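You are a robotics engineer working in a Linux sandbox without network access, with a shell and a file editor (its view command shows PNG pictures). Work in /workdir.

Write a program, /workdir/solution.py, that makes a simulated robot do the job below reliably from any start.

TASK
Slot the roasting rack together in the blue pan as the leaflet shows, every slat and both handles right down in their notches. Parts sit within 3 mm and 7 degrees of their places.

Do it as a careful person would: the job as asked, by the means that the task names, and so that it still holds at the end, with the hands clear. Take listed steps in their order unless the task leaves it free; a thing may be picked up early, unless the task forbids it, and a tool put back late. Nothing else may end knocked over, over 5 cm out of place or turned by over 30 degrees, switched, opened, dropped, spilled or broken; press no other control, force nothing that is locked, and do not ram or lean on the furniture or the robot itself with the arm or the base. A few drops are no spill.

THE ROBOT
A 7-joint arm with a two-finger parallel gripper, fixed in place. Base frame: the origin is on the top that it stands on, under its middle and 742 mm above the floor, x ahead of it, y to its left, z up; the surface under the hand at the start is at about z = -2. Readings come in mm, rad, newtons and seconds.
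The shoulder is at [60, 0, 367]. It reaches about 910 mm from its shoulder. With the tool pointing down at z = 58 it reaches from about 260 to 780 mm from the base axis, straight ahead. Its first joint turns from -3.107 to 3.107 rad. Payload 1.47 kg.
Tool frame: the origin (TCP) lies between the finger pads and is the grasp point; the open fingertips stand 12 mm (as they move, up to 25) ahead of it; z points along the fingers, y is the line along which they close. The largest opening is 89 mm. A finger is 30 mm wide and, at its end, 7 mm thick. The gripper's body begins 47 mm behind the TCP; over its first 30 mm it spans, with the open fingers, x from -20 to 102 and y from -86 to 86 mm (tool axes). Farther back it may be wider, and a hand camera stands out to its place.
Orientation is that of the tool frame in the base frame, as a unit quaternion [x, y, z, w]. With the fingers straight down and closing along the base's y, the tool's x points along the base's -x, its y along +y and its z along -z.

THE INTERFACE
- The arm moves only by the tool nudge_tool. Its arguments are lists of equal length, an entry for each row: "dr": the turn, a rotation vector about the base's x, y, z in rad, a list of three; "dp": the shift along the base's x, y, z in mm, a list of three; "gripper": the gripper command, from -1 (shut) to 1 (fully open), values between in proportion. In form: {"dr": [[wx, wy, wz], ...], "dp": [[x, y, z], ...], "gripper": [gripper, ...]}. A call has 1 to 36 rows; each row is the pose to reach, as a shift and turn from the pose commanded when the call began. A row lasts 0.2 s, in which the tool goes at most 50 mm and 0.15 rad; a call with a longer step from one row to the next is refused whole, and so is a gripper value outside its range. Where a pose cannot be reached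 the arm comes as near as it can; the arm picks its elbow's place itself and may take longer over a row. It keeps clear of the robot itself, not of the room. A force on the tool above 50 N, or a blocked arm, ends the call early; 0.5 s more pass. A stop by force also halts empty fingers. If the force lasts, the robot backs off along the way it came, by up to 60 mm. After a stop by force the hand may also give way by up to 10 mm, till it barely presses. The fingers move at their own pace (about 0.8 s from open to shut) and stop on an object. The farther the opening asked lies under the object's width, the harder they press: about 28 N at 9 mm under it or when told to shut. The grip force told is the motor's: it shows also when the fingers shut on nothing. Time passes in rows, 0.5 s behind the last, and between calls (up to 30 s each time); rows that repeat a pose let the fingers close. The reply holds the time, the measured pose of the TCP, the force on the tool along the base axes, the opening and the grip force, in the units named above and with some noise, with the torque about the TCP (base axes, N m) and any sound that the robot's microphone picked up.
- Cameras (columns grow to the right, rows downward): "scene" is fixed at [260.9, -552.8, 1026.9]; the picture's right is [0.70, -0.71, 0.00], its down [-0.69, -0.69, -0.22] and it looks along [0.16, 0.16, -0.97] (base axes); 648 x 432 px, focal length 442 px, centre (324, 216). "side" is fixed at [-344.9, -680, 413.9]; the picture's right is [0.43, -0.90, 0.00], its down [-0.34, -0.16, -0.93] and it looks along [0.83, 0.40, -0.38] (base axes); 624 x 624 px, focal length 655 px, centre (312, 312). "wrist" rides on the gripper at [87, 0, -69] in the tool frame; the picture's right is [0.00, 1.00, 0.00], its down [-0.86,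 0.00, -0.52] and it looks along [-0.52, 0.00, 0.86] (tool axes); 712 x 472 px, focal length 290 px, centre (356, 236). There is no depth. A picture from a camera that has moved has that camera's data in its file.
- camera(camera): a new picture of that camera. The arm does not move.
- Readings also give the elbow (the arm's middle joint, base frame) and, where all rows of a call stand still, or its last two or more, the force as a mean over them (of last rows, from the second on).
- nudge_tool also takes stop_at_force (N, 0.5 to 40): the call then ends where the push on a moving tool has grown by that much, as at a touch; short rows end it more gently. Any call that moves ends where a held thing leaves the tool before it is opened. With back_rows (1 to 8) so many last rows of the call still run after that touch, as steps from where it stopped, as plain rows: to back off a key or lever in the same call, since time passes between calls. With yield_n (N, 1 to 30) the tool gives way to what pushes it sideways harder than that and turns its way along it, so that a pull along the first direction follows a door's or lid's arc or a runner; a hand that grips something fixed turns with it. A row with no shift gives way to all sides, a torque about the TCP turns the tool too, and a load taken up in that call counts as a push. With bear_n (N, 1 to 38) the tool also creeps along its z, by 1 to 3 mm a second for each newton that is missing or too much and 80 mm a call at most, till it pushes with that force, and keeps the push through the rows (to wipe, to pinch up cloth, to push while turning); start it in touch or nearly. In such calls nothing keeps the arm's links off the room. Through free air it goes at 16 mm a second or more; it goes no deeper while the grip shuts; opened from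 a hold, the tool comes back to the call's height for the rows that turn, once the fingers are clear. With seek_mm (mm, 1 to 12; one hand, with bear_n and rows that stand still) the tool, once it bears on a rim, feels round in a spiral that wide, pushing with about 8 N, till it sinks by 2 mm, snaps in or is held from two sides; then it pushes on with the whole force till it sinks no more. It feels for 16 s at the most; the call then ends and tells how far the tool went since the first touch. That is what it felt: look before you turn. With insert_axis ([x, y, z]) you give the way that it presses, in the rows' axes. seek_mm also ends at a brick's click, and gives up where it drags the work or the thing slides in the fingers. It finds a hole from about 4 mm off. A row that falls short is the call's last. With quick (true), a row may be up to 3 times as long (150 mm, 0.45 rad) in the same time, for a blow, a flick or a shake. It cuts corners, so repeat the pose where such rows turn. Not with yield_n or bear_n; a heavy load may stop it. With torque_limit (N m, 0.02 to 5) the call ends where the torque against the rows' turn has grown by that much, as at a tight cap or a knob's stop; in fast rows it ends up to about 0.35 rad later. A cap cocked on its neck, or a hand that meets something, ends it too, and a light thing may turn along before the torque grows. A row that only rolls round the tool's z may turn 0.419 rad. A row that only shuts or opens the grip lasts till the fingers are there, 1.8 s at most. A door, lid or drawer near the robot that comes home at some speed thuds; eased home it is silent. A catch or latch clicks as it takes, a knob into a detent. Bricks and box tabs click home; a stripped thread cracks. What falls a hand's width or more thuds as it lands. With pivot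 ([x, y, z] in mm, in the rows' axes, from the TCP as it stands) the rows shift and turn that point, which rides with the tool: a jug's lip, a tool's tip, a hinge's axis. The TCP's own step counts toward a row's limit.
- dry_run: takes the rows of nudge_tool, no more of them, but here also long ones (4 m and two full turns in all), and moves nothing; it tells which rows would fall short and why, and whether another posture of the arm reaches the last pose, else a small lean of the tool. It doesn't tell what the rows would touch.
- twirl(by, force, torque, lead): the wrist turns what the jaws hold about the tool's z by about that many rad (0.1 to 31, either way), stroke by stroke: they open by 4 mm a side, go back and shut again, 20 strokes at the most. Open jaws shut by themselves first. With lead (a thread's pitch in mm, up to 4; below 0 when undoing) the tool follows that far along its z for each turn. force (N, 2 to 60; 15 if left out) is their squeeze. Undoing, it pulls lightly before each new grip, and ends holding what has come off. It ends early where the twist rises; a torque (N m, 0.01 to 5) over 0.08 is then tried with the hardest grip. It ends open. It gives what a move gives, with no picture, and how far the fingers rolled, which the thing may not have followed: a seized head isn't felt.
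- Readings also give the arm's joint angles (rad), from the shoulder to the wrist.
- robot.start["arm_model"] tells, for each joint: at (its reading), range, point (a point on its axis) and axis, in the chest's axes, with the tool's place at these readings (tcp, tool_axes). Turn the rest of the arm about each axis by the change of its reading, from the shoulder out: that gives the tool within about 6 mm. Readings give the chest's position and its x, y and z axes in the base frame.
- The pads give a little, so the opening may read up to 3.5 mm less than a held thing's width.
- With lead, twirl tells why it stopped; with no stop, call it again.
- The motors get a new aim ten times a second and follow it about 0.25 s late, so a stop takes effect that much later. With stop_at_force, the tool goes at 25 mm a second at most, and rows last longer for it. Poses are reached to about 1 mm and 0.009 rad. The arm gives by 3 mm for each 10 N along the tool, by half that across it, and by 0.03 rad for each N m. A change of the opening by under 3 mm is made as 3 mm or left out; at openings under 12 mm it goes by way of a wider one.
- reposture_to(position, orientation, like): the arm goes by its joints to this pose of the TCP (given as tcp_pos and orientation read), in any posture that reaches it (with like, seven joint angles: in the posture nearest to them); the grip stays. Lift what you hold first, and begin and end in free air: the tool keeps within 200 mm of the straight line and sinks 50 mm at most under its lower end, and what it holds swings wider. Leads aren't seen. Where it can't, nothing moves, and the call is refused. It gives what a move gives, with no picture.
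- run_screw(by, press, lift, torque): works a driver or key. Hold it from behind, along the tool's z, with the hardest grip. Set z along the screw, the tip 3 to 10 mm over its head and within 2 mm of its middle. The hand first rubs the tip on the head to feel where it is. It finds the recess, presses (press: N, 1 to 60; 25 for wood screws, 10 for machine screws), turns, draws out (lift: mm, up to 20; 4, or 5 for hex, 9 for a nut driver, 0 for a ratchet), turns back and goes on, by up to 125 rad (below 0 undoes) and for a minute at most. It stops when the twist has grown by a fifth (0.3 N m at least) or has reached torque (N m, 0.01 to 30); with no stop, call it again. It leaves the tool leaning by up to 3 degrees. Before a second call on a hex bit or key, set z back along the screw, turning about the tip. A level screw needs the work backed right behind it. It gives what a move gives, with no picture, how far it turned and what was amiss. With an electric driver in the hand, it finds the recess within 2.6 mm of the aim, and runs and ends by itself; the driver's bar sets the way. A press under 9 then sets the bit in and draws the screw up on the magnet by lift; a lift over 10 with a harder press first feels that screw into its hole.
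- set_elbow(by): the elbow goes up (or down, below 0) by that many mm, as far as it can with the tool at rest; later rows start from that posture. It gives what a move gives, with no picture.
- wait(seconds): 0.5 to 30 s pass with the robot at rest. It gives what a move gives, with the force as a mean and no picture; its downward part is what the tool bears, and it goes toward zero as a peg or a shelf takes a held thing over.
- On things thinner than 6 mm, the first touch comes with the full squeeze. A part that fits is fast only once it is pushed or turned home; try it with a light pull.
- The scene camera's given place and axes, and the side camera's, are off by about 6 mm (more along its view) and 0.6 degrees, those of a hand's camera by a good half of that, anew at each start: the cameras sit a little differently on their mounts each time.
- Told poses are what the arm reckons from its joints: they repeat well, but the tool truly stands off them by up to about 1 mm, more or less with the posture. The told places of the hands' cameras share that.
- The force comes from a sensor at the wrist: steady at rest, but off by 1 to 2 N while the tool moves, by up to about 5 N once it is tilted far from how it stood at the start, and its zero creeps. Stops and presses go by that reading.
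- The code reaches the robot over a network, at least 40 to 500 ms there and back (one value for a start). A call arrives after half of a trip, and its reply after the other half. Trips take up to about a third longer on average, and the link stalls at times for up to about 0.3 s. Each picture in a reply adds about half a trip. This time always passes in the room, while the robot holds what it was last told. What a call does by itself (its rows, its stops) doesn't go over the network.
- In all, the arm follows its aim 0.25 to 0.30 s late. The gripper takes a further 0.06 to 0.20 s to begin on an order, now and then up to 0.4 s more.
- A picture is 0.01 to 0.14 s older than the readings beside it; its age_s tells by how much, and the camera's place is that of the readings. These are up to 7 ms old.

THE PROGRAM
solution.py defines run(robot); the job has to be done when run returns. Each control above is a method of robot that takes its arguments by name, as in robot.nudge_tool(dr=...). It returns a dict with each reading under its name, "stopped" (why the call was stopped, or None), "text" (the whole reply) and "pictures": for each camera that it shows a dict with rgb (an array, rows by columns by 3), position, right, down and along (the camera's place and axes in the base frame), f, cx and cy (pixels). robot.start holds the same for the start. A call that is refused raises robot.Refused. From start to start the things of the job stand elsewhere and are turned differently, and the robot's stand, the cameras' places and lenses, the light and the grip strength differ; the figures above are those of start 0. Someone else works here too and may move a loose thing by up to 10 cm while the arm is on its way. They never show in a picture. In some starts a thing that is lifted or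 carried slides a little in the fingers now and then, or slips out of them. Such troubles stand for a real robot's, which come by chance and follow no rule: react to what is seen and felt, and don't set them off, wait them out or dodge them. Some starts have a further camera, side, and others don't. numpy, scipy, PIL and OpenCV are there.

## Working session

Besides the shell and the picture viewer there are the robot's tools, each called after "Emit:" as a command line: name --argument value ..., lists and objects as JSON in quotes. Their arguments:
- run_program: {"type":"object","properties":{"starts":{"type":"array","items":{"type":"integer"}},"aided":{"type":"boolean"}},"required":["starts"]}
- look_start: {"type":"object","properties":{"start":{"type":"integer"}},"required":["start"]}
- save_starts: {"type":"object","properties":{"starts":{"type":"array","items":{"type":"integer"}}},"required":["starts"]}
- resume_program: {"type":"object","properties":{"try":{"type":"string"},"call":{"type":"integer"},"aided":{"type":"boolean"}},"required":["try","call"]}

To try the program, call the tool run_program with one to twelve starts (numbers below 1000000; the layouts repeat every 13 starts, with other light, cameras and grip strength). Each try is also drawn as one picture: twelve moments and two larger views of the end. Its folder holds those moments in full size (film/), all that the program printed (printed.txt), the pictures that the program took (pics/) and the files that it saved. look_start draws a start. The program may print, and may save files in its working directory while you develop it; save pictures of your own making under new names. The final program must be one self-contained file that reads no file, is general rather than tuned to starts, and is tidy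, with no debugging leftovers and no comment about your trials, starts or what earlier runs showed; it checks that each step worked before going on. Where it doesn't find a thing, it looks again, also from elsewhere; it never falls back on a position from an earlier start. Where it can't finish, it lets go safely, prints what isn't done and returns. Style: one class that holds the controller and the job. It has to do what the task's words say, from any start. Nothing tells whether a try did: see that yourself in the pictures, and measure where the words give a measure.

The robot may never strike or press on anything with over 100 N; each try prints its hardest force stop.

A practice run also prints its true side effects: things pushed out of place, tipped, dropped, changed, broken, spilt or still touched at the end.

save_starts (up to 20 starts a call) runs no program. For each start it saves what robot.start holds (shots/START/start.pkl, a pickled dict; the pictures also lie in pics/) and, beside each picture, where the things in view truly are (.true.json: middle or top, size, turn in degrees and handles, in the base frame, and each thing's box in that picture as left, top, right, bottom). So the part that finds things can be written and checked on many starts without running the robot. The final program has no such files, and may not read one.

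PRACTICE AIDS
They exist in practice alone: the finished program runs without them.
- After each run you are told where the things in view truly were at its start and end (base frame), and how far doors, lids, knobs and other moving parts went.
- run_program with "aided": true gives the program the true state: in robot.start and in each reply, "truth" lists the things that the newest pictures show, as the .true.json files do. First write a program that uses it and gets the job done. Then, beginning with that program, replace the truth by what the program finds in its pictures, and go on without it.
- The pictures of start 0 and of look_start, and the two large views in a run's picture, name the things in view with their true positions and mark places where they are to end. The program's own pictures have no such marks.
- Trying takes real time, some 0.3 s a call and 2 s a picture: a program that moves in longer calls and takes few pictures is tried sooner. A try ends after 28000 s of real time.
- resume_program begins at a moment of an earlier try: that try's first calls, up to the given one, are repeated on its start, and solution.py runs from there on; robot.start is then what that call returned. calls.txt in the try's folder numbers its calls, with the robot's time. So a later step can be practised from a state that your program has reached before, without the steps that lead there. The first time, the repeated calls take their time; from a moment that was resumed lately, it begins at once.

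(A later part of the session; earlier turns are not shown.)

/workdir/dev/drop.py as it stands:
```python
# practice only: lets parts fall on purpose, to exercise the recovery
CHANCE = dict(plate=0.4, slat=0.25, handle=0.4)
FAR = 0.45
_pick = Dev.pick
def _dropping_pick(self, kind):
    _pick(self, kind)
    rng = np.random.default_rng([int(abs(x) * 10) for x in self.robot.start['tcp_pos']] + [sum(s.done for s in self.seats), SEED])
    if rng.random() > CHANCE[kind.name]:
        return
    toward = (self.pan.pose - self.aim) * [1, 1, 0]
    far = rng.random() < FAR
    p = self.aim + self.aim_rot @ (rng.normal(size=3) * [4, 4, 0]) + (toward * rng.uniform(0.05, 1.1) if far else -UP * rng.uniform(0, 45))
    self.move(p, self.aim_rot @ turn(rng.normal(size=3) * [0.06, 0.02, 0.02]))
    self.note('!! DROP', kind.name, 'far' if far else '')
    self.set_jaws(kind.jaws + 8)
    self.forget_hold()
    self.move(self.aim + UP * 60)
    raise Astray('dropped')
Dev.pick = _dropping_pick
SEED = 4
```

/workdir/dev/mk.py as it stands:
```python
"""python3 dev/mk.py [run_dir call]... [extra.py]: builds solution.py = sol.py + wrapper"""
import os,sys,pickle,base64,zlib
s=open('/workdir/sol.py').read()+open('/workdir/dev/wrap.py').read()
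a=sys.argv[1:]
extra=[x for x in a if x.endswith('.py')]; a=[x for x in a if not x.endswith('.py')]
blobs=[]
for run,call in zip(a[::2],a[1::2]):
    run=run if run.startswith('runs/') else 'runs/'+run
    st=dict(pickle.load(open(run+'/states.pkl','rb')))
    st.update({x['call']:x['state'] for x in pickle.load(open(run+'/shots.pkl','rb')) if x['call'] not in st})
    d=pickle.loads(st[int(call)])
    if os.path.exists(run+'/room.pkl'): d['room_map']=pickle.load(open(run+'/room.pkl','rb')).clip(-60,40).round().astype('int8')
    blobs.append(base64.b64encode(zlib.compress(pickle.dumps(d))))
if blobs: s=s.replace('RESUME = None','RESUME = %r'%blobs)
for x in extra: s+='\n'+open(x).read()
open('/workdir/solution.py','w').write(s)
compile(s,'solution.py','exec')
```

```bash
cd /workdir && diff dev/sol_v10.py sol.py
```

```text
32c32
< BAR_HEIGHT, RED_HEIGHT, MAX_ROLL = 22.0, 58.0, 0.08
---
> BAR_HEIGHT, RED_HEIGHT, MAX_ROLL, MAX_LOAD = 22.0, 58.0, 0.08, 5.0
72a73,76
> def azimuth(vector):
>     return np.arctan2(vector[1], vector[0])
> 
> 
88c92
<     return np.arctan2(point[1] - SHOULDER[1], point[0] - SHOULDER[0])
---
>     return azimuth(np.subtract(point[:2], SHOULDER[:2]))
117c121
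<     return lean, wrap(bearing(point) - np.arctan2(ahead[1], ahead[0]))
---
>     return lean, wrap(bearing(point) - azimuth(ahead))
179c183
<     return np.array([point[0], point[1], np.arctan2(ahead[1], ahead[0])])
---
>     return np.array([point[0], point[1], azimuth(ahead)])
1569a1574,1575
>             if kind is PLATE and along:
>                 cost = 100 + 2 * max(0, abs(slope) - 12)
1586c1592,1593
<         for rot, lean in self.tool_axes_along(part, (0, 0.08, -0.08, 0.25, -0.25, 0.45, -0.45)):
---
>         leans = [0, 0.08, -0.08, 0.25, -0.25, 0.45, -0.45] + [0.62, -0.62] * (kind is PLATE)
>         for rot, lean in self.tool_axes_along(part, leans):
1602c1609
<                     if room > margin:
---
>                     if room > margin and reachable(goal - 70 * rot[:, 2], rot, MAX_TWIST):
1617a1625
>         tare = self.load()
1628,1632c1636,1637
<                 start, lift = self.aim, 50
<                 if kind is PLATE and grasp.by_end:
<                     lift = 100 if self.grips(kind.thick) else 10
<                 if not (self.move(start + self.way_out(part, obstacles), step=4, stop_at_force=12)
<                         or self.move(self.aim + UP * lift, step=5, stop_at_force=12)):
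---
>                 start = self.aim
>                 if self.lift_out(part, grasp, obstacles, tare):
1634c1639
<                 self.move(start, step=5, stop_at_force=20)
---
>                 self.move(start, grasp.rot, step=5, stop_at_force=20)
1639a1645,1661
>     def lift_out(self, part, grasp, obstacles, tare):
>         """Lifts a seized part. A plate that is held by one end is swung upright first, or, if
>         held by its edges, lifted only a little. False if it is caught on something."""
>         rot, shifts = self.aim_rot, [self.way_out(part, obstacles), UP * 50]
>         if part.kind is PLATE and grasp.by_end:
>             if self.grips(PLATE.thick, 15.0):
>                 rot, below = upright(azimuth(rot[:, 0])), grasp.middle - self.aim
>                 shifts = [below + UP * (np.linalg.norm(below) + 18), UP * 25, UP * 60]
>             else:
>                 shifts = [] if self.penned() else [shifts[0], UP * 10]
>         for shift, force in zip(shifts, (12, 6, 6)):
>             if (self.move(self.aim + shift, rot, step=4, stop_at_force=force)
>                     or (tare - self.load())[2] > MAX_LOAD):
>                 self.note('!! hooked', self.reading['ft_force'] - tare[:3])  # DEV
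>                 return False
>         return True
> 
1771a1794,1814
>     def penned(self):
>         """Whether the hand is between the two handles on their board."""
>         sides = [np.sign(relative(pose, self.aim + FINGERTIP * self.aim_rot[:, 2])[1])
>                  for kind, pose, _ in self.standing_parts() if kind is HANDLE]
>         return sum(sides) == 0
> 
>     def tip(self, roll):
>         """Turns a plate that lay across both handles steeper, and lets it sink between them."""
>         rise = self.aim_rot @ [0, -np.sin(roll), -np.cos(roll)]
>         uphill = heading(azimuth(rise * np.sign(rise[2])))
>         axis = np.cross(uphill, UP)
>         spin = turn(axis * (0.85 - lean_and_twist(self.aim, self.aim_rot)[0] @ axis))
>         pads = 12 * self.aim_rot[:, 2]
>         self.move(self.aim + pads - spin @ pads - 4 * uphill + 18 * UP, spin @ self.aim_rot,
>                   step=1.5, stop_at_force=10)
>         self.move(self.aim + 12 * uphill, step=3, stop_at_force=4)
>         self.move(self.aim - 14 * UP, step=3, stop_at_force=4)
>         self.note('!! tip', self.reading['opening'], self.reading['ft_force'], np.degrees(lean_and_twist(self.aim, self.aim_rot)[0]))  # DEV
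>         self.loosen(8)
>         self.move(self.aim - 50 * self.aim_rot[:, 2], step=12)
> 
1867c1910,1913
<             self.tug(np.sign(roll))
---
>             if self.penned():
>                 self.tip(roll)
>             else:
>                 self.tug(np.sign(roll))
```

```bash
cd /workdir && sed -i 's/^SEED = 4/SEED = 5/' dev/drop.py && python3 dev/mk.py dev/drop.py
```

```text
(no output)
```

Emit:
run_program --starts '[132,133,134,135,136,137,138,139,140,141]' --aided true

```text
start 132: the program ran to its end; ended at 876 s after 455 calls; force stops 0; side effects: none; picture: runs/056_start132/film.png
truly, at the start (base frame, mm): blue roasting pan middle [396.0, 463.0, 13.0], turned 76.0 degrees; notched plate middle [407.0, 795.0, 40.0], turned 179.0 degrees; notched plate middle [408.0, 845.0, 40.0], turned 179.0 degrees; red lifting handle middle [405.0, 695.0, 39.0], turned 179.0 degrees; steel slat middle [338.0, 57.0, 18.0], turned 175.0 degrees; steel slat middle [341.0, 88.0, 18.0], turned 175.0 degrees; steel slat middle [344.0, 119.0, 18.0], turned 175.0 degrees; steel slat middle [346.0, 150.0, 18.0], turned 175.0 degrees; steel slat middle [349.0, 180.0, 18.0], turned 175.0 degrees; steel slat middle [352.0, 211.0, 18.0], turned 175.0 degrees; steel slat middle [355.0, 242.0, 18.0], turned 175.0 degrees; red lifting handle middle [406.0, 745.0, 39.0], turned 179.0 degrees; slat board middle [346.0, 150.0, 5.0], turned 85.0 degrees
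truly, at the end (base frame, mm): blue roasting pan middle [402.0, 460.0, 13.0], turned 76.0 degrees; notched plate middle [425.0, 552.0, 32.0], turned 166.0 degrees; notched plate middle [381.0, 367.0, 32.0], turned 166.0 degrees; red lifting handle middle [309.0, 482.0, 77.0], turned -104.0 degrees; steel slat middle [473.0, 442.0, 50.0], turned -104.0 degrees; steel slat middle [333.0, 476.0, 50.0], turned -104.0 degrees; steel slat middle [450.0, 448.0, 45.0], turned -104.0 degrees; steel slat middle [356.0, 470.0, 45.0], turned -104.0 degrees; steel slat middle [427.0, 454.0, 39.0], turned -104.0 degrees; steel slat middle [380.0, 465.0, 39.0], turned -104.0 degrees; steel slat middle [403.0, 459.0, 34.0], turned -104.0 degrees; red lifting handle middle [496.0, 437.0, 77.0], turned -104.0 degrees; plate board middle [408.0, 769.0, 7.0], turned 89.0 degrees; slat board middle [349.0, 144.0, 5.0], turned 85.0 degrees
The rack is slotted together.
calls 455 clock 876.0 cpu 68 | DROP plate ; slipped plate; DROP slat ; slipped slat; DROP handle far; slipped handle

start 133: the program ran to its end; ended at 1007 s after 508 calls; force stops 1, the hardest at 50 N; side effects: none; picture: runs/056_start133/film.png
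truly, at the start (base frame, mm): blue roasting pan middle [461.0, -315.0, 11.0], turned -2.0 degrees; notched plate middle [792.0, -327.0, 38.0], turned 84.0 degrees; notched plate middle [842.0, -332.0, 38.0], turned 84.0 degrees; red lifting handle middle [692.0, -316.0, 38.0], turned 84.0 degrees; steel slat middle [63.0, -336.0, 16.0], turned 96.0 degrees; steel slat middle [94.0, -333.0, 16.0], turned 96.0 degrees; steel slat middle [125.0, -330.0, 16.0], turned 96.0 degrees; steel slat middle [155.0, -326.0, 16.0], turned 96.0 degrees; steel slat middle [186.0, -323.0, 16.0], turned 96.0 degrees; steel slat middle [217.0, -319.0, 16.0], turned 96.0 degrees; steel slat middle [248.0, -316.0, 16.0], turned 96.0 degrees; red lifting handle middle [742.0, -321.0, 38.0], turned 84.0 degrees; slat board middle [155.0, -326.0, 3.0], turned 6.0 degrees
truly, at the end (base frame, mm): blue roasting pan middle [456.0, -315.0, 11.0], turned -3.0 degrees; notched plate middle [360.0, -311.0, 30.0], turned 87.0 degrees; notched plate middle [550.0, -319.0, 30.0], turned 87.0 degrees; red lifting handle middle [451.0, -410.0, 76.0], turned 178.0 degrees; steel slat middle [458.0, -243.0, 49.0], turned 178.0 degrees; steel slat middle [452.0, -386.0, 49.0], turned 178.0 degrees; steel slat middle [457.0, -267.0, 43.0], turned 178.0 degrees; steel slat middle [453.0, -363.0, 43.0], turned 178.0 degrees; steel slat middle [456.0, -290.0, 38.0], turned 178.0 degrees; steel slat middle [454.0, -339.0, 38.0], turned 178.0 degrees; steel slat middle [456.0, -315.0, 32.0], turned 178.0 degrees; red lifting handle middle [460.0, -219.0, 76.0], turned 178.0 degrees; rack leaflet middle [454.0, -11.0, 126.0], turned 0.0 degrees; plate board middle [769.0, -323.0, 5.0], turned -5.0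 degrees; slat board middle [155.0, -324.0, 3.0], turned 6.0 degrees
The rack is slotted together.
calls 508 clock 1006.8 cpu 66 | DROP plate far; slipped plate; DROP slat far; slipped slat; DROP slat ; slipped slat

start 134: the program ran to its end; ended at 823 s after 429 calls; force stops 0; side effects: none; picture: runs/056_start134/film.png
truly, at the start (base frame, mm): blue roasting pan middle [431.0, -364.0, 12.0], turned 168.0 degrees; notched plate middle [760.0, -383.0, 39.0], turned 92.0 degrees; notched plate middle [810.0, -382.0, 39.0], turned 92.0 degrees; red lifting handle middle [660.0, -386.0, 39.0], turned 92.0 degrees; steel slat middle [20.0, -368.0, 17.0], turned 90.0 degrees; steel slat middle [51.0, -368.0, 17.0], turned 90.0 degrees; steel slat middle [82.0, -368.0, 17.0], turned 90.0 degrees; steel slat middle [113.0, -368.0, 17.0], turned 90.0 degrees; steel slat middle [144.0, -368.0, 17.0], turned 90.0 degrees; steel slat middle [175.0, -367.0, 17.0], turned 90.0 degrees; steel slat middle [206.0, -367.0, 17.0], turned 90.0 degrees; red lifting handle middle [710.0, -384.0, 39.0], turned 92.0 degrees; rack leaflet middle [466.0, -95.0, 127.0], turned 0.0 degrees
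truly, at the end (base frame, mm): blue roasting pan middle [427.0, -367.0, 12.0], turned 167.0 degrees; notched plate middle [334.0, -346.0, 31.0], turned 77.0 degrees; notched plate middle [520.0, -388.0, 31.0], turned 77.0 degrees; red lifting handle middle [405.0, -461.0, 77.0], turned 167.0 degrees; steel slat middle [442.0, -297.0, 50.0], turned 167.0 degrees; steel slat middle [411.0, -437.0, 50.0], turned 167.0 degrees; steel slat middle [437.0, -320.0, 44.0], turned 167.0 degrees; steel slat middle [416.0, -414.0, 44.0], turned 167.0 degrees; steel slat middle [432.0, -344.0, 39.0], turned 167.0 degrees; steel slat middle [422.0, -390.0, 39.0], turned 167.0 degrees; steel slat middle [428.0, -367.0, 33.0], turned 167.0 degrees; red lifting handle middle [447.0, -274.0, 77.0], turned 167.0 degrees; rack leaflet middle [466.0, -95.0, 127.0], turned 0.0 degrees; plate board middle [736.0, -383.0, 6.0], turned 3.0 degrees; slat board middle [112.0, -368.0, 4.0], turned 0.0 degrees
The rack is slotted together.
calls 429 clock 822.7 cpu 39 | DROP plate far; slipped plate

start 135: the program ran to its end; ended at 819 s after 333 calls; force stops 0; side effects: none; picture: runs/056_start135/film.png
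truly, at the start (base frame, mm): blue roasting pan middle [486.0, -314.0, 16.0], turned -75.0 degrees; notched plate middle [794.0, -286.0, 43.0], turned 93.0 degrees; notched plate middle [843.0, -283.0, 43.0], turned 93.0 degrees; red lifting handle middle [694.0, -290.0, 42.0], turned 93.0 degrees; steel slat middle [66.0, -286.0, 21.0], turned 92.0 degrees; steel slat middle [97.0, -285.0, 21.0], turned 92.0 degrees; steel slat middle [128.0, -284.0, 21.0], turned 92.0 degrees; steel slat middle [159.0, -282.0, 21.0], turned 92.0 degrees; steel slat middle [190.0, -281.0, 21.0], turned 92.0 degrees; steel slat middle [221.0, -280.0, 21.0], turned 92.0 degrees; steel slat middle [252.0, -278.0, 21.0], turned 92.0 degrees; red lifting handle middle [744.0, -288.0, 42.0], turned 93.0 degrees; rack leaflet middle [510.0, -12.0, 130.0], turned 4.0 degrees; slat board middle [159.0, -282.0, 8.0], turned 2.0 degrees
truly, at the end (base frame, mm): blue roasting pan middle [485.0, -308.0, 16.0], turned -74.0 degrees; notched plate middle [459.0, -217.0, 35.0], turned -164.0 degrees; notched plate middle [892.0, -126.0, -1.0], turned 99.0 degrees; red lifting handle middle [688.0, -283.0, 42.0], turned 94.0 degrees; steel slat middle [64.0, -288.0, 21.0], turned 93.0 degrees; steel slat middle [95.0, -285.0, 21.0], turned 93.0 degrees; steel slat middle [125.0, -284.0, 21.0], turned 93.0 degrees; steel slat middle [156.0, -282.0, 21.0], turned 93.0 degrees; steel slat middle [187.0, -281.0, 21.0], turned 93.0 degrees; steel slat middle [218.0, -279.0, 21.0], turned 93.0 degrees; steel slat middle [250.0, -277.0, 21.0], turned 93.0 degrees; red lifting handle middle [734.0, -279.0, 42.0], turned 94.0 degrees; slat board middle [157.0, -282.0, 8.0], turned 3.0 degrees
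Not done: the fingers cannot get at a fallen plate. Still to go in: plate, slat, slat, slat, slat, slat, slat, slat, handle, handle.
calls 333 clock 818.8 cpu 242 | DROP plate ; slipped plate; room; room; room; room; room; shove [-75.75 -2.16 -22.29] 232.83; shove [-98.99 -0.24 -1.19] 120.08; shove [-98.65 -1.17 -5.75] 104.78

start 136: the program ran to its end; ended at 1335 s after 624 calls; force stops 0; side effects: none; picture: runs/056_start136/film.png
truly, at the start (base frame, mm): blue roasting pan middle [439.0, 320.0, 10.0], turned 91.0 degrees; notched plate middle [504.0, 676.0, 37.0], turned 173.0 degrees; notched plate middle [510.0, 725.0, 37.0], turned 173.0 degrees; red lifting handle middle [491.0, 576.0, 37.0], turned 173.0 degrees; steel slat middle [424.0, -64.0, 15.0], turned 176.0 degrees; steel slat middle [426.0, -33.0, 15.0], turned 176.0 degrees; steel slat middle [428.0, -2.0, 15.0], turned 176.0 degrees; steel slat middle [430.0, 29.0, 15.0], turned 176.0 degrees; steel slat middle [432.0, 60.0, 15.0], turned 176.0 degrees; steel slat middle [435.0, 91.0, 15.0], turned 176.0 degrees; steel slat middle [437.0, 122.0, 15.0], turned 176.0 degrees; red lifting handle middle [497.0, 626.0, 37.0], turned 173.0 degrees; rack leaflet middle [137.0, 403.0, 125.0], turned 94.0 degrees; plate board middle [500.0, 651.0, 4.0], turned 83.0 degrees
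truly, at the end (base frame, mm): blue roasting pan middle [437.0, 319.0, 10.0], turned 90.0 degrees; notched plate middle [437.0, 414.0, 29.0], turned -180.0 degrees; notched plate middle [437.0, 224.0, 29.0], turned -180.0 degrees; red lifting handle middle [341.0, 318.0, 75.0], turned -90.0 degrees; steel slat middle [510.0, 319.0, 48.0], turned -90.0 degrees; steel slat middle [366.0, 319.0, 48.0], turned -90.0 degrees; steel slat middle [485.0, 319.0, 42.0], turned -90.0 degrees; steel slat middle [389.0, 319.0, 42.0], turned -90.0 degrees; steel slat middle [462.0, 318.0, 37.0], turned -90.0 degrees; steel slat middle [413.0, 318.0, 37.0], turned -90.0 degrees; steel slat middle [437.0, 319.0, 31.0], turned -90.0 degrees; red lifting handle middle [534.0, 319.0, 75.0], turned -90.0 degrees; plate board middle [501.0, 643.0, 4.0], turned 82.0 degrees; slat board middle [434.0, 31.0, 2.0], turned 86.0 degrees; rack leaflet middle [137.0, 403.0, 125.0], turned 94.0 degrees
The rack is slotted together.
calls 624 clock 1335.3 cpu 113 | DROP plate ; slipped plate; DROP slat ; slipped slat; aside; DROP slat ; slipped slat; aside; slipped slat; slipped slat

start 137: the program ran to its end; ended at 1433 s after 600 calls; force stops 0; side effects: none; picture: runs/056_start137/film.png
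truly, at the start (base frame, mm): blue roasting pan middle [488.0, -10.0, 9.0], turned 140.0 degrees; notched plate middle [267.0, 271.0, 36.0], turned -113.0 degrees; notched plate middle [221.0, 290.0, 36.0], turned -113.0 degrees; red lifting handle middle [359.0, 231.0, 35.0], turned -113.0 degrees; steel slat middle [797.0, -228.0, 14.0], turned -132.0 degrees; steel slat middle [774.0, -207.0, 14.0], turned -132.0 degrees; steel slat middle [751.0, -187.0, 14.0], turned -132.0 degrees; steel slat middle [728.0, -166.0, 14.0], turned -132.0 degrees; steel slat middle [705.0, -145.0, 14.0], turned -132.0 degrees; steel slat middle [682.0, -124.0, 14.0], turned -132.0 degrees; steel slat middle [659.0, -104.0, 14.0], turned -132.0 degrees; red lifting handle middle [313.0, 251.0, 35.0], turned -113.0 degrees; rack leaflet middle [328.0, -236.0, 124.0], turned 139.0 degrees; slat board middle [728.0, -166.0, 1.0], turned 138.0 degrees; plate board middle [290.0, 261.0, 3.0], turned 157.0 degrees
truly, at the end (base frame, mm): blue roasting pan middle [482.0, -7.0, 9.0], turned 141.0 degrees; notched plate middle [408.0, 53.0, 28.0], turned -129.0 degrees; notched plate middle [556.0, -67.0, 28.0], turned -129.0 degrees; red lifting handle middle [422.0, -82.0, 74.0], turned 141.0 degrees; steel slat middle [528.0, 48.0, 46.0], turned 141.0 degrees; steel slat middle [437.0, -63.0, 46.0], turned 141.0 degrees; steel slat middle [513.0, 30.0, 41.0], turned 141.0 degrees; steel slat middle [452.0, -44.0, 41.0], turned 141.0 degrees; steel slat middle [498.0, 11.0, 35.0], turned 141.0 degrees; steel slat middle [467.0, -26.0, 35.0], turned 141.0 degrees; steel slat middle [482.0, -7.0, 30.0], turned 141.0 degrees; red lifting handle middle [543.0, 67.0, 74.0], turned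 -39.0 degrees; slat board middle [729.0, -169.0, 1.0], turned 138.0 degrees; rack leaflet middle [328.0, -236.0, 124.0], turned 139.0 degrees; plate board middle [290.0, 256.0, 3.0], turned 158.0 degrees
The rack is slotted together.
calls 600 clock 1432.5 cpu 173 | DROP plate far; slipped plate; slipped plate; DROP slat far; slipped slat; DROP slat far; slipped slat; slipped slat; aside; DROP handle far; slipped handle; prop

start 138: the program ran to its end; ended at 941 s after 481 calls; force stops 0; side effects: none; picture: runs/056_start138/film.png
truly, at the start (base frame, mm): blue roasting pan middle [360.0, 451.0, 18.0], turned 85.0 degrees; notched plate middle [472.0, 768.0, 45.0], turned 174.0 degrees; notched plate middle [477.0, 817.0, 45.0], turned 174.0 degrees; red lifting handle middle [462.0, 668.0, 44.0], turned 174.0 degrees; steel slat middle [347.0, 65.0, 23.0], turned 173.0 degrees; steel slat middle [351.0, 95.0, 23.0], turned 173.0 degrees; steel slat middle [354.0, 126.0, 23.0], turned 173.0 degrees; steel slat middle [358.0, 157.0, 23.0], turned 173.0 degrees; steel slat middle [362.0, 188.0, 23.0], turned 173.0 degrees; steel slat middle [366.0, 218.0, 23.0], turned 173.0 degrees; steel slat middle [370.0, 249.0, 23.0], turned 173.0 degrees; red lifting handle middle [467.0, 718.0, 44.0], turned 174.0 degrees; slat board middle [358.0, 157.0, 10.0], turned 83.0 degrees; rack leaflet middle [91.0, 482.0, 133.0], turned 77.0 degrees
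truly, at the end (base frame, mm): blue roasting pan middle [359.0, 450.0, 18.0], turned 84.0 degrees; notched plate middle [369.0, 545.0, 37.0], turned 174.0 degrees; notched plate middle [349.0, 356.0, 37.0], turned 174.0 degrees; red lifting handle middle [455.0, 441.0, 83.0], turned 84.0 degrees; steel slat middle [431.0, 443.0, 55.0], turned -96.0 degrees; steel slat middle [288.0, 458.0, 55.0], turned -96.0 degrees; steel slat middle [407.0, 445.0, 50.0], turned -96.0 degrees; steel slat middle [312.0, 455.0, 50.0], turned -96.0 degrees; steel slat middle [383.0, 448.0, 44.0], turned -96.0 degrees; steel slat middle [336.0, 453.0, 44.0], turned -96.0 degrees; steel slat middle [359.0, 450.0, 39.0], turned -96.0 degrees; red lifting handle middle [264.0, 460.0, 83.0], turned -96.0 degrees; plate board middle [471.0, 743.0, 12.0], turned 83.0 degrees; rack leaflet middle [91.0, 482.0, 133.0], turned 77.0 degrees; slat board middle [358.0, 154.0, 10.0], turned 83.0 degrees
The rack is slotted together.
calls 481 clock 941.2 cpu 75 | DROP slat ; slipped slat; DROP handle ; slipped handle; neighbour 25.95; prop

start 139: the program ran to its end; ended at 853 s after 465 calls; force stops 0; side effects: none; picture: runs/056_start139/film.png
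truly, at the start (base frame, mm): blue roasting pan middle [478.0, 35.0, 14.0], turned 136.0 degrees; notched plate middle [247.0, 292.0, 41.0], turned -144.0 degrees; notched plate middle [218.0, 332.0, 41.0], turned -144.0 degrees; red lifting handle middle [306.0, 211.0, 41.0], turned -144.0 degrees; steel slat middle [806.0, -193.0, 19.0], turned -124.0 degrees; steel slat middle [780.0, -175.0, 19.0], turned -124.0 degrees; steel slat middle [755.0, -158.0, 19.0], turned -124.0 degrees; steel slat middle [729.0, -141.0, 19.0], turned -124.0 degrees; steel slat middle [703.0, -123.0, 19.0], turned -124.0 degrees; steel slat middle [678.0, -106.0, 19.0], turned -124.0 degrees; steel slat middle [652.0, -88.0, 19.0], turned -124.0 degrees; red lifting handle middle [276.0, 251.0, 41.0], turned -144.0 degrees; plate board middle [262.0, 272.0, 8.0], turned 126.0 degrees; rack leaflet middle [297.0, -197.0, 129.0], turned 136.0 degrees
truly, at the end (base frame, mm): blue roasting pan middle [472.0, 39.0, 14.0], turned 136.0 degrees; notched plate middle [403.0, 105.0, 33.0], turned -134.0 degrees; notched plate middle [540.0, -26.0, 33.0], turned -134.0 degrees; red lifting handle middle [405.0, -31.0, 79.0], turned 136.0 degrees; steel slat middle [521.0, 91.0, 52.0], turned 136.0 degrees; steel slat middle [421.0, -13.0, 52.0], turned 136.0 degrees; steel slat middle [505.0, 74.0, 46.0], turned 136.0 degrees; steel slat middle [439.0, 5.0, 46.0], turned 136.0 degrees; steel slat middle [488.0, 57.0, 41.0], turned 136.0 degrees; steel slat middle [455.0, 22.0, 41.0], turned 136.0 degrees; steel slat middle [472.0, 39.0, 35.0], turned 136.0 degrees; red lifting handle middle [537.0, 108.0, 79.0], turned 136.0 degrees; slat board middle [730.0, -141.0, 6.0], turned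 145.0 degrees; rack leaflet middle [297.0, -197.0, 129.0], turned 136.0 degrees; plate board middle [261.0, 271.0, 8.0], turned 126.0 degrees
The rack is slotted together.
calls 465 clock 852.7 cpu 65 | DROP plate far; slipped plate; DROP slat ; slipped slat; DROP slat ; slipped slat

start 140: the program ran to its end; ended at 1178 s after 606 calls; force stops 0; side effects: none; picture: runs/056_start140/film.png
truly, at the start (base frame, mm): blue roasting pan middle [598.0, 47.0, 10.0], turned 135.0 degrees; notched plate middle [796.0, 293.0, 37.0], turned 143.0 degrees; notched plate middle [826.0, 333.0, 37.0], turned 143.0 degrees; red lifting handle middle [735.0, 213.0, 36.0], turned 143.0 degrees; steel slat middle [287.0, -218.0, 15.0], turned 136.0 degrees; steel slat middle [308.0, -196.0, 15.0], turned 136.0 degrees; steel slat middle [330.0, -173.0, 15.0], turned 136.0 degrees; steel slat middle [351.0, -151.0, 15.0], turned 136.0 degrees; steel slat middle [372.0, -128.0, 15.0], turned 136.0 degrees; steel slat middle [394.0, -106.0, 15.0], turned 136.0 degrees; steel slat middle [415.0, -83.0, 15.0], turned 136.0 degrees; red lifting handle middle [765.0, 253.0, 36.0], turned 143.0 degrees; slat board middle [351.0, -151.0, 2.0], turned 46.0 degrees
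truly, at the end (base frame, mm): blue roasting pan middle [596.0, 43.0, 10.0], turned 135.0 degrees; notched plate middle [529.0, 111.0, 29.0], turned -135.0 degrees; notched plate middle [663.0, -24.0, 29.0], turned -135.0 degrees; red lifting handle middle [528.0, -24.0, 74.0], turned 135.0 degrees; steel slat middle [647.0, 94.0, 47.0], turned 135.0 degrees; steel slat middle [545.0, -8.0, 47.0], turned 135.0 degrees; steel slat middle [630.0, 77.0, 42.0], turned 135.0 degrees; steel slat middle [562.0, 9.0, 42.0], turned 135.0 degrees; steel slat middle [613.0, 60.0, 36.0], turned 135.0 degrees; steel slat middle [579.0, 26.0, 36.0], turned 135.0 degrees; steel slat middle [597.0, 43.0, 31.0], turned 135.0 degrees; red lifting handle middle [664.0, 111.0, 74.0], turned 135.0 degrees; plate board middle [779.0, 272.0, 4.0], turned 53.0 degrees; rack leaflet middle [357.0, 310.0, 124.0], turned 35.0 degrees
The rack is slotted together.
calls 606 clock 1177.6 cpu 131 | DROP plate far; slipped plate; DROP slat ; slipped slat; DROP handle ; slipped handle; prop; prop; DROP handle ; slipped handle; prop

start 141: the program ran to its end; ended at 376 s after 167 calls; force stops 1, the hardest at 50 N; side effects: none; picture: runs/056_start141/film.png
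truly, at the start (base frame, mm): blue roasting pan middle [450.0, -365.0, 13.0], turned 5.0 degrees; notched plate middle [751.0, -271.0, 40.0], turned 92.0 degrees; notched plate middle [801.0, -270.0, 40.0], turned 92.0 degrees; red lifting handle middle [651.0, -274.0, 39.0], turned 92.0 degrees; steel slat middle [31.0, -337.0, 18.0], turned 91.0 degrees; steel slat middle [62.0, -336.0, 18.0], turned 91.0 degrees; steel slat middle [93.0, -335.0, 18.0], turned 91.0 degrees; steel slat middle [124.0, -334.0, 18.0], turned 91.0 degrees; steel slat middle [155.0, -334.0, 18.0], turned 91.0 degrees; steel slat middle [186.0, -333.0, 18.0], turned 91.0 degrees; steel slat middle [217.0, -332.0, 18.0], turned 91.0 degrees; red lifting handle middle [701.0, -273.0, 39.0], turned 92.0 degrees; rack leaflet middle [461.0, -24.0, 127.0], turned 10.0 degrees
truly, at the end (base frame, mm): blue roasting pan middle [450.0, -368.0, 13.0], turned 5.0 degrees; notched plate middle [545.0, -361.0, 32.0], turned 95.0 degrees; notched plate middle [664.0, -177.0, 30.0], turned 10.0 degrees; red lifting handle middle [647.0, -275.0, 39.0], turned 91.0 degrees; steel slat middle [27.0, -337.0, 18.0], turned 91.0 degrees; steel slat middle [58.0, -337.0, 18.0], turned 91.0 degrees; steel slat middle [89.0, -337.0, 18.0], turned 91.0 degrees; steel slat middle [120.0, -336.0, 18.0], turned 91.0 degrees; steel slat middle [151.0, -336.0, 18.0], turned 91.0 degrees; steel slat middle [182.0, -335.0, 18.0], turned 91.0 degrees; steel slat middle [213.0, -334.0, 18.0], turned 91.0 degrees; red lifting handle middle [699.0, -274.0, 39.0], turned 92.0 degrees; slat board middle [120.0, -336.0, 5.0], turned 1.0 degrees
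Not done: the arm was stopped on its way: stopped in row 9: the force on the tool passed its limit at 50 N (the readings are from after the stop); the commanded pose is now the measured one. Still to go in: plate, slat, slat, slat, slat, slat, slat, slat, handle, handle.
calls 167 clock 376.1 cpu 36 | DROP plate far; slipped plate; aside
```

```bash
cd /workdir && dev/lg 056_start135 | cut -c1-220 | tail -n 90
```

```text
114 !! room
114 === REARRANGE
116 slide slat board [-14.7 -293.4 39.2] [-44.7 -295.1 39.2] [[0 0 0] -0.32] 3
120 hold 3.20 [-1.40 0.10 -0.30]
122 slid 2.80 [8 0.70 9.80] [0.35 -0.20 -0.06] [0.12 -1.16 -0.50]
123 relaxed [-1.30 -0.60 -0.50] [1.12 -1.46 -0.30]
129 slide plate board [564.7 -259.5 78.2] [546.6 -260.1 78.2] [[0 0 0] 1.03] 14
133 hold 13.6 [-0.20 -0.40 -0.60]
135 slid 13.6 [6.20 -0.70 0.80] [0.11 -0.16 -0.13] [0.56 0.15 -0.40]
136 relaxed [-0.80 -0.20 0.20] [1.36 0.05 -0.40]
140 slide plate board [549.7 -260.6 78.2] [542.7 -260.5 78.2] [[0 0 0] 1] 14
144 hold 14 [-0.10 -0.20 -0.20]
146 slid 13.6 [4.60 -0.40 1.40] [0.07 -0.13 -0.05] [0.25 -0.42 0.20]
147 relaxed [-1 0.50 0.40] [1.05 -0.82 0.30]
151 --- SEARCH plate
158 elbow [-0.63 1.16 0.67 0.85 -0.64 1.29 -1.97]
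160 outlined 0.86
160 TRUE part err [0.12 -0.93 -0.51] yaw -0.08 tilt 102.4 103 z 8.29
160 !! room
160 === REARRANGE
162 slide slat board [-43.5 -295.9 39.2] [-73.5 -297.7 39.2] [[0 0 0] -0.43] 3
166 hold 3.20 [-0.50 -0.70 -0.70]
168 slid 2.80 [8.50 1.10 11.4] [0.30 -0.19 0.03] [0.62 -1.26 -0.10]
169 relaxed [-1.30 0.30 -0.40] [1.32 -1.26 -0.20]
175 --- SEARCH plate
182 elbow [-0.63 1.15 0.64 0.87 -0.61 1.27 -1.98]
184 outlined 0.87
184 TRUE part err [-0.08 -1.05 -0.39] yaw -0.07 tilt 102.5 103 z 8.41
184 !! room
184 === REARRANGE
186 slide slat board [-72.3 -298.5 39.2] [-102.2 -300.2 39.2] [[0 0 0] -0.53] 3
190 hold 2.80 [-0.30 -0.50 -0.60]
192 slid 2.80 [8.40 -0.10 7.70] [0.24 -0.10 0.01] [0.29 -0.51 -0.50]
193 relaxed [-1.80 -0.50 -0.70] [0.89 -0.41 -0.50]
196 elbow [-1.32 -0.30 -0.48 2.73 -0.22 0.69 -0.15]
197 elbow [-1.32 -0.30 -0.48 2.73 -0.22 0.69 -0.15]
201 --- SEARCH plate
208 elbow [-0.59 1.12 0.55 0.88 -0.51 1.25 -2.01]
210 outlined 0.87
210 TRUE part err [0.08 -1 -0.62] yaw -0.09 tilt 102.2 103 z 8.18
210 !! room
210 === REARRANGE
212 slide slat board [-101 -302.1 39.2] [-131 -303.8 39.2] [[0 0 0] -0.62] 3
216 hold 2.80 [-0.90 -0.40 -0.50]
218 slid 2.80 [10 1.10 10.1] [0.04 -0.16 -0.07] [1.42 -1.07 -0.70]
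219 relaxed [-0.30 -0.50 -0.80] [2.12 -1.27 -0.60]
224 elbow [-0.78 0.72 0.43 1.46 -0.33 1.04 1.20]
226 --- SEARCH plate
233 elbow [-0.61 1.15 0.62 0.86 -0.58 1.27 -1.99]
235 outlined 0.87
235 TRUE part err [0.15 -1.01 -0.55] yaw -0.05 tilt 102.4 103 z 8.25
235 !! room
235 === REARRANGE
236 elbow [-0.15 0.72 -0.42 1.46 0.32 1.04 0.84]
238 --- SEARCH plate
246 outlined 0.88
246 TRUE part err [0.07 -0.95 -0.38] yaw -0.04 tilt 102.6 103 z 8.42
246 !! shove [-75.7 -2.16 -22.2] 232.8
247 elbow [-0.28 1.20 -0.38 0.97 0.30 0.70 0.88]
252 --- SEARCH plate
260 outlined 0.86
260 TRUE part err [-0.21 -0.72 -0.69] yaw 0.25 tilt 98.7 99 z 7.11
260 !! shove [-98.9 -0.24 -1.19] 120
265 --- SEARCH plate
273 outlined 0.87
273 TRUE part err [0.16 -1.22 -0.67] yaw 0.91 tilt 90.5 90 z 7.13
273 !! shove [-98.6 -1.17 -5.75] 104.7
278 --- SEARCH plate
286 outlined 0.83
286 TRUE part err [-0.61 -1.43 -0.48] yaw 0.16 tilt 89.9 90 z 0.32
286 TRUE seat [0.53 -94.8 -19.2] 0 pan [-0.47 -0.29]
287 === REARRANGE
288 elbow [-0.18 0.70 -0.37 1.47 0.28 1.02 0.87]
290 slide plate board [546.8 -259.3 78.2] [688 -281.5 78.2] [[0 0 0] 1] 14
294 hold 13.6 [-0.30 -0.20 -0.20]
296 slid 13.6 [-6.90 0 3.50] [0.13 0.08 0.22] [1.30 -1.84 -1.90]
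297 relaxed [0.60 0.20 -0.30] [0.20 -1.84 0.50]
303 slide pan [481 -272.2 42.2] [603.2 -281.2 42.2] [[0 0 0] 0.72] 4
307 hold 3.20 [-0.80 -0.80 -0.20]
309 slid 2.80 [-4.30 -1.30 -1.30] [0.20 0.04 -0.10] [-0.14 0.09 -5.50]
310 relaxed [1 0.90 -4.10] [-0.94 2.19 -4.70]
315 elbow [-1.22 -0.31 -0.66 2.71 -0.29 0.70 -0.21]
316 elbow [-1.22 -0.31 -0.66 2.71 -0.29 0.70 -0.21]
318 slide slat board [55.3 -277.9 39.2] [250.7 -277.6 39.2] [[0 0 0] -0.16] 3
322 hold 3.20 [-2 0.10 1.30]
325 slid 2.80 [-9 -0.50 4] [-0.03 0.19 0.09] [-0.86 0.77 -2.90]
326 relaxed [-0.40 -0.30 -0.10] [-1.96 1.47 -1.10]
329 elbow [-0.47 -0.38 -0.84 2.72 -0.43 0.73 0.58]
330 elbow [-0.59 -0.34 -0.70 2.72 -0.34 0.71 0.52]
332 === REARRANGE
```

```bash
cd /workdir && dev/lg 056_start141 | cut -c1-220 | tail -n 60; grep -c hooked runs/056_*/log.txt
```

```text
33 hold 2.80 [0.40 -0.30 -0.30]
35 slid 3.20 [6.40 1.20 6.30] [0.02 -0.13 -0.12] [-0.22 -1.28 -1.20]
36 relaxed [-0.70 0.20 -0.10] [0.88 -0.88 -0.50]
42 slide pan [307.1 -377.3 39.2] [217.1 -397.3 39.2] [[0 0 0] 0.50] 4
46 hold 2.80 [-0.10 -0.10 0]
48 slid 2.80 [4.90 1.90 -0.10] [-0.16 -0.13 0.10] [-0.70 0.58 -0.50]
49 relaxed [-1.40 -1.50 -0.20] [-0.50 0.68 -0.50]
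55 slide plate board [700.7 -274.4 75.2] [606.3 -260.2 75.2] [[0 0 0] 1.14] 14
59 hold 13.6 [0 0.20 0.10]
61 slid 13.6 [8.30 -1 0.20] [0.05 -0.09 -0.08] [0.95 1.01 -0.20]
62 relaxed [1.50 -0.20 0.40] [1.35 1.01 -0.20]
66 === PART 0 plate
68 trace -0.25 0.70 -0.06 1.17 0 0.38
71 grip 2.80 [0.10 0.10 0.20] [0.27 0.06 0.10]
80 first gap 0.10
86 pressed -0.20 0
87 TRUE seat [-0.09 0.61 -0.20] 1 pan [-0.03 0.87]
87 === PART 1 plate
89 trace 0.75 1 -0.74 1.20 0 0.44
92 grip 2.80 [-0.30 -0.30 0.30] [-0.22 0.12 0]
95 TRUE SHIFT [-0.44 -0.23 11.2 3] 2.80
95 !! DROP plate far
96 TRUE SHIFT [-1.16 21.6 112.8 58] 32
97 !! slipped plate
97 --- SEARCH plate
102 elbow [-1.02 0.58 0.47 1.82 -0.35 0.83 -0.50]
105 elbow [-1.05 0.59 0.52 1.83 -0.38 0.83 -1.95]
106 elbow [-0.92 0.55 0.36 1.83 -0.26 0.80 -2.03]
108 outlined 0.96
108 TRUE part err [0.68 -0.64 0.21] yaw 0.39 tilt 56.5 58 z 31
108 seize [489.3 -225.1 49.6] [2.24 -25.6 0] 43.2 -92 -30.7 17.9 91
112 down [-0.40 -0.55 -0.21] [-0.30 -0.60 -0.10]
115 shut 10.4 [-1.20 1.40 8.60]
118 TRUE SHIFT [86.2 0.25 57.2 6] 2.80
120 TRUE SHIFT [69 -0.59 86.4 25] 2.80
121 !! aside
121 place [384.4 -287.7 23.7] 14.7
122 STOP stopped in row 9: the force on the tool passed its limit at 50 N (the readings are from after the stop); the c
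122 TRUE SHIFT [-12.6 -53.1 110.8 76] 6.80
122 TRUE seat [1.58 -95.2 -19.2] 0 pan [0.09 1.60]
122 place [657.7 -164.8 31.8] 33
123 STOP stopped in row 11: the held thing left the tool; the commanded pose is now the measured one
123 TRUE SHIFT [-6.63 80.2 175.5 90] 0
124 === REARRANGE
125 elbow [-0.14 0.78 -0.46 1.37 0.36 1.07 0.89]
127 slide plate board [609.3 -259.9 75.2] [700.7 -274.4 75.2] [[0 0 0] 1.11] 14
131 hold 13.6 [0.20 0.10 -0.40]
133 slid 13.6 [-10.7 3 7.10] [0.03 0.02 0] [0.85 -1.68 -1]
134 relaxed [1.80 0.30 -0.30] [-0.45 -1.78 -0.20]
140 slide pan [501.9 -367.9 39.2] [593 -354.2 39.2] [[0 0 0] 0.78] 4
141 elbow [-0.45 0.71 -0.28 1.78 0.28 0.69 0.59]
142 elbow [-0.45 0.71 -0.28 1.78 0.28 0.69 0.59]
146 hold 2.80 [-0.20 -0.60 0.10]
148 slid 2.80 [-6.50 -0.90 2.20] [0.13 0.13 0.07] [0.15 -2.19 -0.10]
149 relaxed [3.50 0.40 0] [-0.05 -2.19 -0.10]
155 slide slat board [121.7 -336.8 36.2] [215.7 -333 36.2] [[0 0 0] 0.14] 3
159 hold 3.20 [0.70 0 0.50]
161 slid 2.80 [-8.40 -0.70 7.50] [0.11 0.15 0] [-2 -0.89 -1.40]
162 relaxed [1.30 0 -0.50] [-2.50 -0.89 -0.70]
166 === REARRANGE
runs/056_start132/log.txt:0
runs/056_start133/log.txt:0
runs/056_start134/log.txt:0
runs/056_start135/log.txt:0
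runs/056_start136/log.txt:0
runs/056_start137/log.txt:0
runs/056_start138/log.txt:0
runs/056_start139/log.txt:0
runs/056_start140/log.txt:0
runs/056_start141/log.txt:0
```

```bash
cd /workdir && grep -n "    def \|^class \|^def " sol.py | sed -n 1,200p | awk '{printf "%s %s %s | ", $1,$2,$3} END {print ""}' | cut -c1-6000
```

```text
57:class Unfinished(Exception):  | 61:class Astray(Unfinished):  | 65:def wrap(angle):  | 69:def heading(yaw):  | 73:def azimuth(vector):  | 77:def turn(vector):  | 81:def turn_between(old, new): | 85:def upright(yaw):  | 91:def bearing(point):  | 95:def radius(points):  | 99:def within(point, near, | 105:def nearest(height):  | 110:def farthest(height):  | 115:def lean_and_twist(point, rot): | 124:def reachable(point, rot, | 132:def cramp(point, rot): | 137:def strain(point, rot): | 145:def leaned(rot, target, | 148: def cost(lean): | 156:def fingertip(opening):  | 161:def clearance(point, rot, | 172:def placed(pose, points): | 177:def shifted(pose, change): | 182:def pose_along(point, ahead): | 186:def relative(pose, points): | 191:def outline(half, count, | 203:def gap_between(thing, other, | 213:def grid(xs, ys, | 219:def profile(kind, xs): | 230:def skin(kind, step): | 253:def contour(kind, step): | 264:def axes_of(picture):  | 269:def peak(values):  | 278:class RackBuilder:  | 281: def __init__(self, | 306: def new_board(name, | 313: def leaflet(): | 323: def note(self, | 328: def tool(self): | 332: def world(self, | 335: def follow(self, | 364: def move(self, | 373: def travel(self, | 383: def wound(self): | 386: def cross_to(self, | 418: def is_at(self, | 423: def unwind(self, | 437: def raise_elbow(self): | 445: def set_jaws(self, | 449: def shut_at_floor(self): | 457: def load(self): | 462: def grips(self, | 465: def forget_hold(self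): | 471: def touch_down(self, | 486: def look(self, | 489: def view_of(self, | 507: def hand_mask(self, | 517: def camera_pose(self, | 523: def camera_ahead(self): | 527: def project(self, | 532: def sample(self, | 538: def pattern(self, | 565: def match(self, | 590: def find(self, | 599: def find_again(self, | 602: def refit(self, | 606: def vantage(self, | 616: def inspect(self, | 625: def rim_edges(self, | 649: def fit_rim(self, | 660: def misses(values): | 682: def trace(self, | 710: def red_offset(self, | 722: def map_table(self): | 737: def room(self, | 743: def survey(self): | 760: def discover(self, | 762: def more_views(): | 781: def calibrate(self): | 811: def work_points(self, | 819: def out_of_reach(self, | 825: def shift_costs(self, | 834: def plan_shifts(self): | 854: def bring_into_reach(self): | 863: def rearrange(self, | 865: def room_at_goal(entry): | 885: def way_to(thing, | 893: def holds_on(self, | 917: def meets_rack(self, | 924: def plan_slide(self, | 958: def slide(self, | 986: def grip_pose(self, | 990: def facing(self, | 992: def effort(choice): | 999: def slot_pose(self, | 1003: def seat_pose(self, | 1008: def sight_part(self, | 1039: def take(self, | 1056: def board_of(self, | 1059: def vacate(self, | 1064: def pick(self, | 1080: def line_up(self, | 1093: def headroom(self): | 1100: def wiggle(self, | 1108: def feel_for_notches(self, | 1124: def work_in(self, | 1144: def caught(self): | 1157: def ease(self, | 1169: def insert(self, | 1182: def over(self, | 1188: def let_go(self, | 1194: def press_home(self, | 1212: def straighten(self, | 1238: def fit_part(self, | 1257: def standing_parts(self): | 1264: def cover(self, | 1275: def known_parts(self, | 1290: def over_table(self, | 1299: def mark_strange(self, | 1310: def ground(cue, | 1329: def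 mark_edges(view): | 1338: def area_shown(self, | 1352: def edges_shown(self, | 1368: def lowest(self, | 1373: def evidence(self, | 1386: def soften(views, | 1392: def improve(self, | 1412: def notches_shown(self, | 1424: def guesses(self, | 1440: def locate(self, | 1469: def search(self, | 1493: def holders(self): | 1503: def lanes(self, | 1512: def obstacles(self, | 1530: def height_over_floor(self, | 1538: def way_to_floor(self, | 1544: def crowding(self, | 1550: def tool_axes_along(part, | 1559: def section(part, | 1580: def surface_of(self, | 1584: def plan_grasp(self, | 1619: def seize(self, | 1645: def lift_out(self, | 1663: def way_out(part, | 1671: def cost(shift): | 1677: def take_neighbour(self, | 1697: def pushes(self, | 1711: def shove(self, | 1735: def make_room(self, | 1746: def hover_at(self, | 1772: def loosen(self, | 1776: def lay_aside(self, | 1794: def penned(self): | 1800: def tip(self, | 1815: def tug(self, | 1830: def stand_up(self, | 1868: def walls(self, | 1880: def right_handle(self, | 1887: def station(share, | 1906: def set_upright(self, | 1928: def on_table(self, | 1934: def retrieve(self, | 1965: def build(self): | 1974: def put_back(self): | 1980: def withdraw(self): | 1992: def run(self): | 2008:def run(robot):  | 
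```

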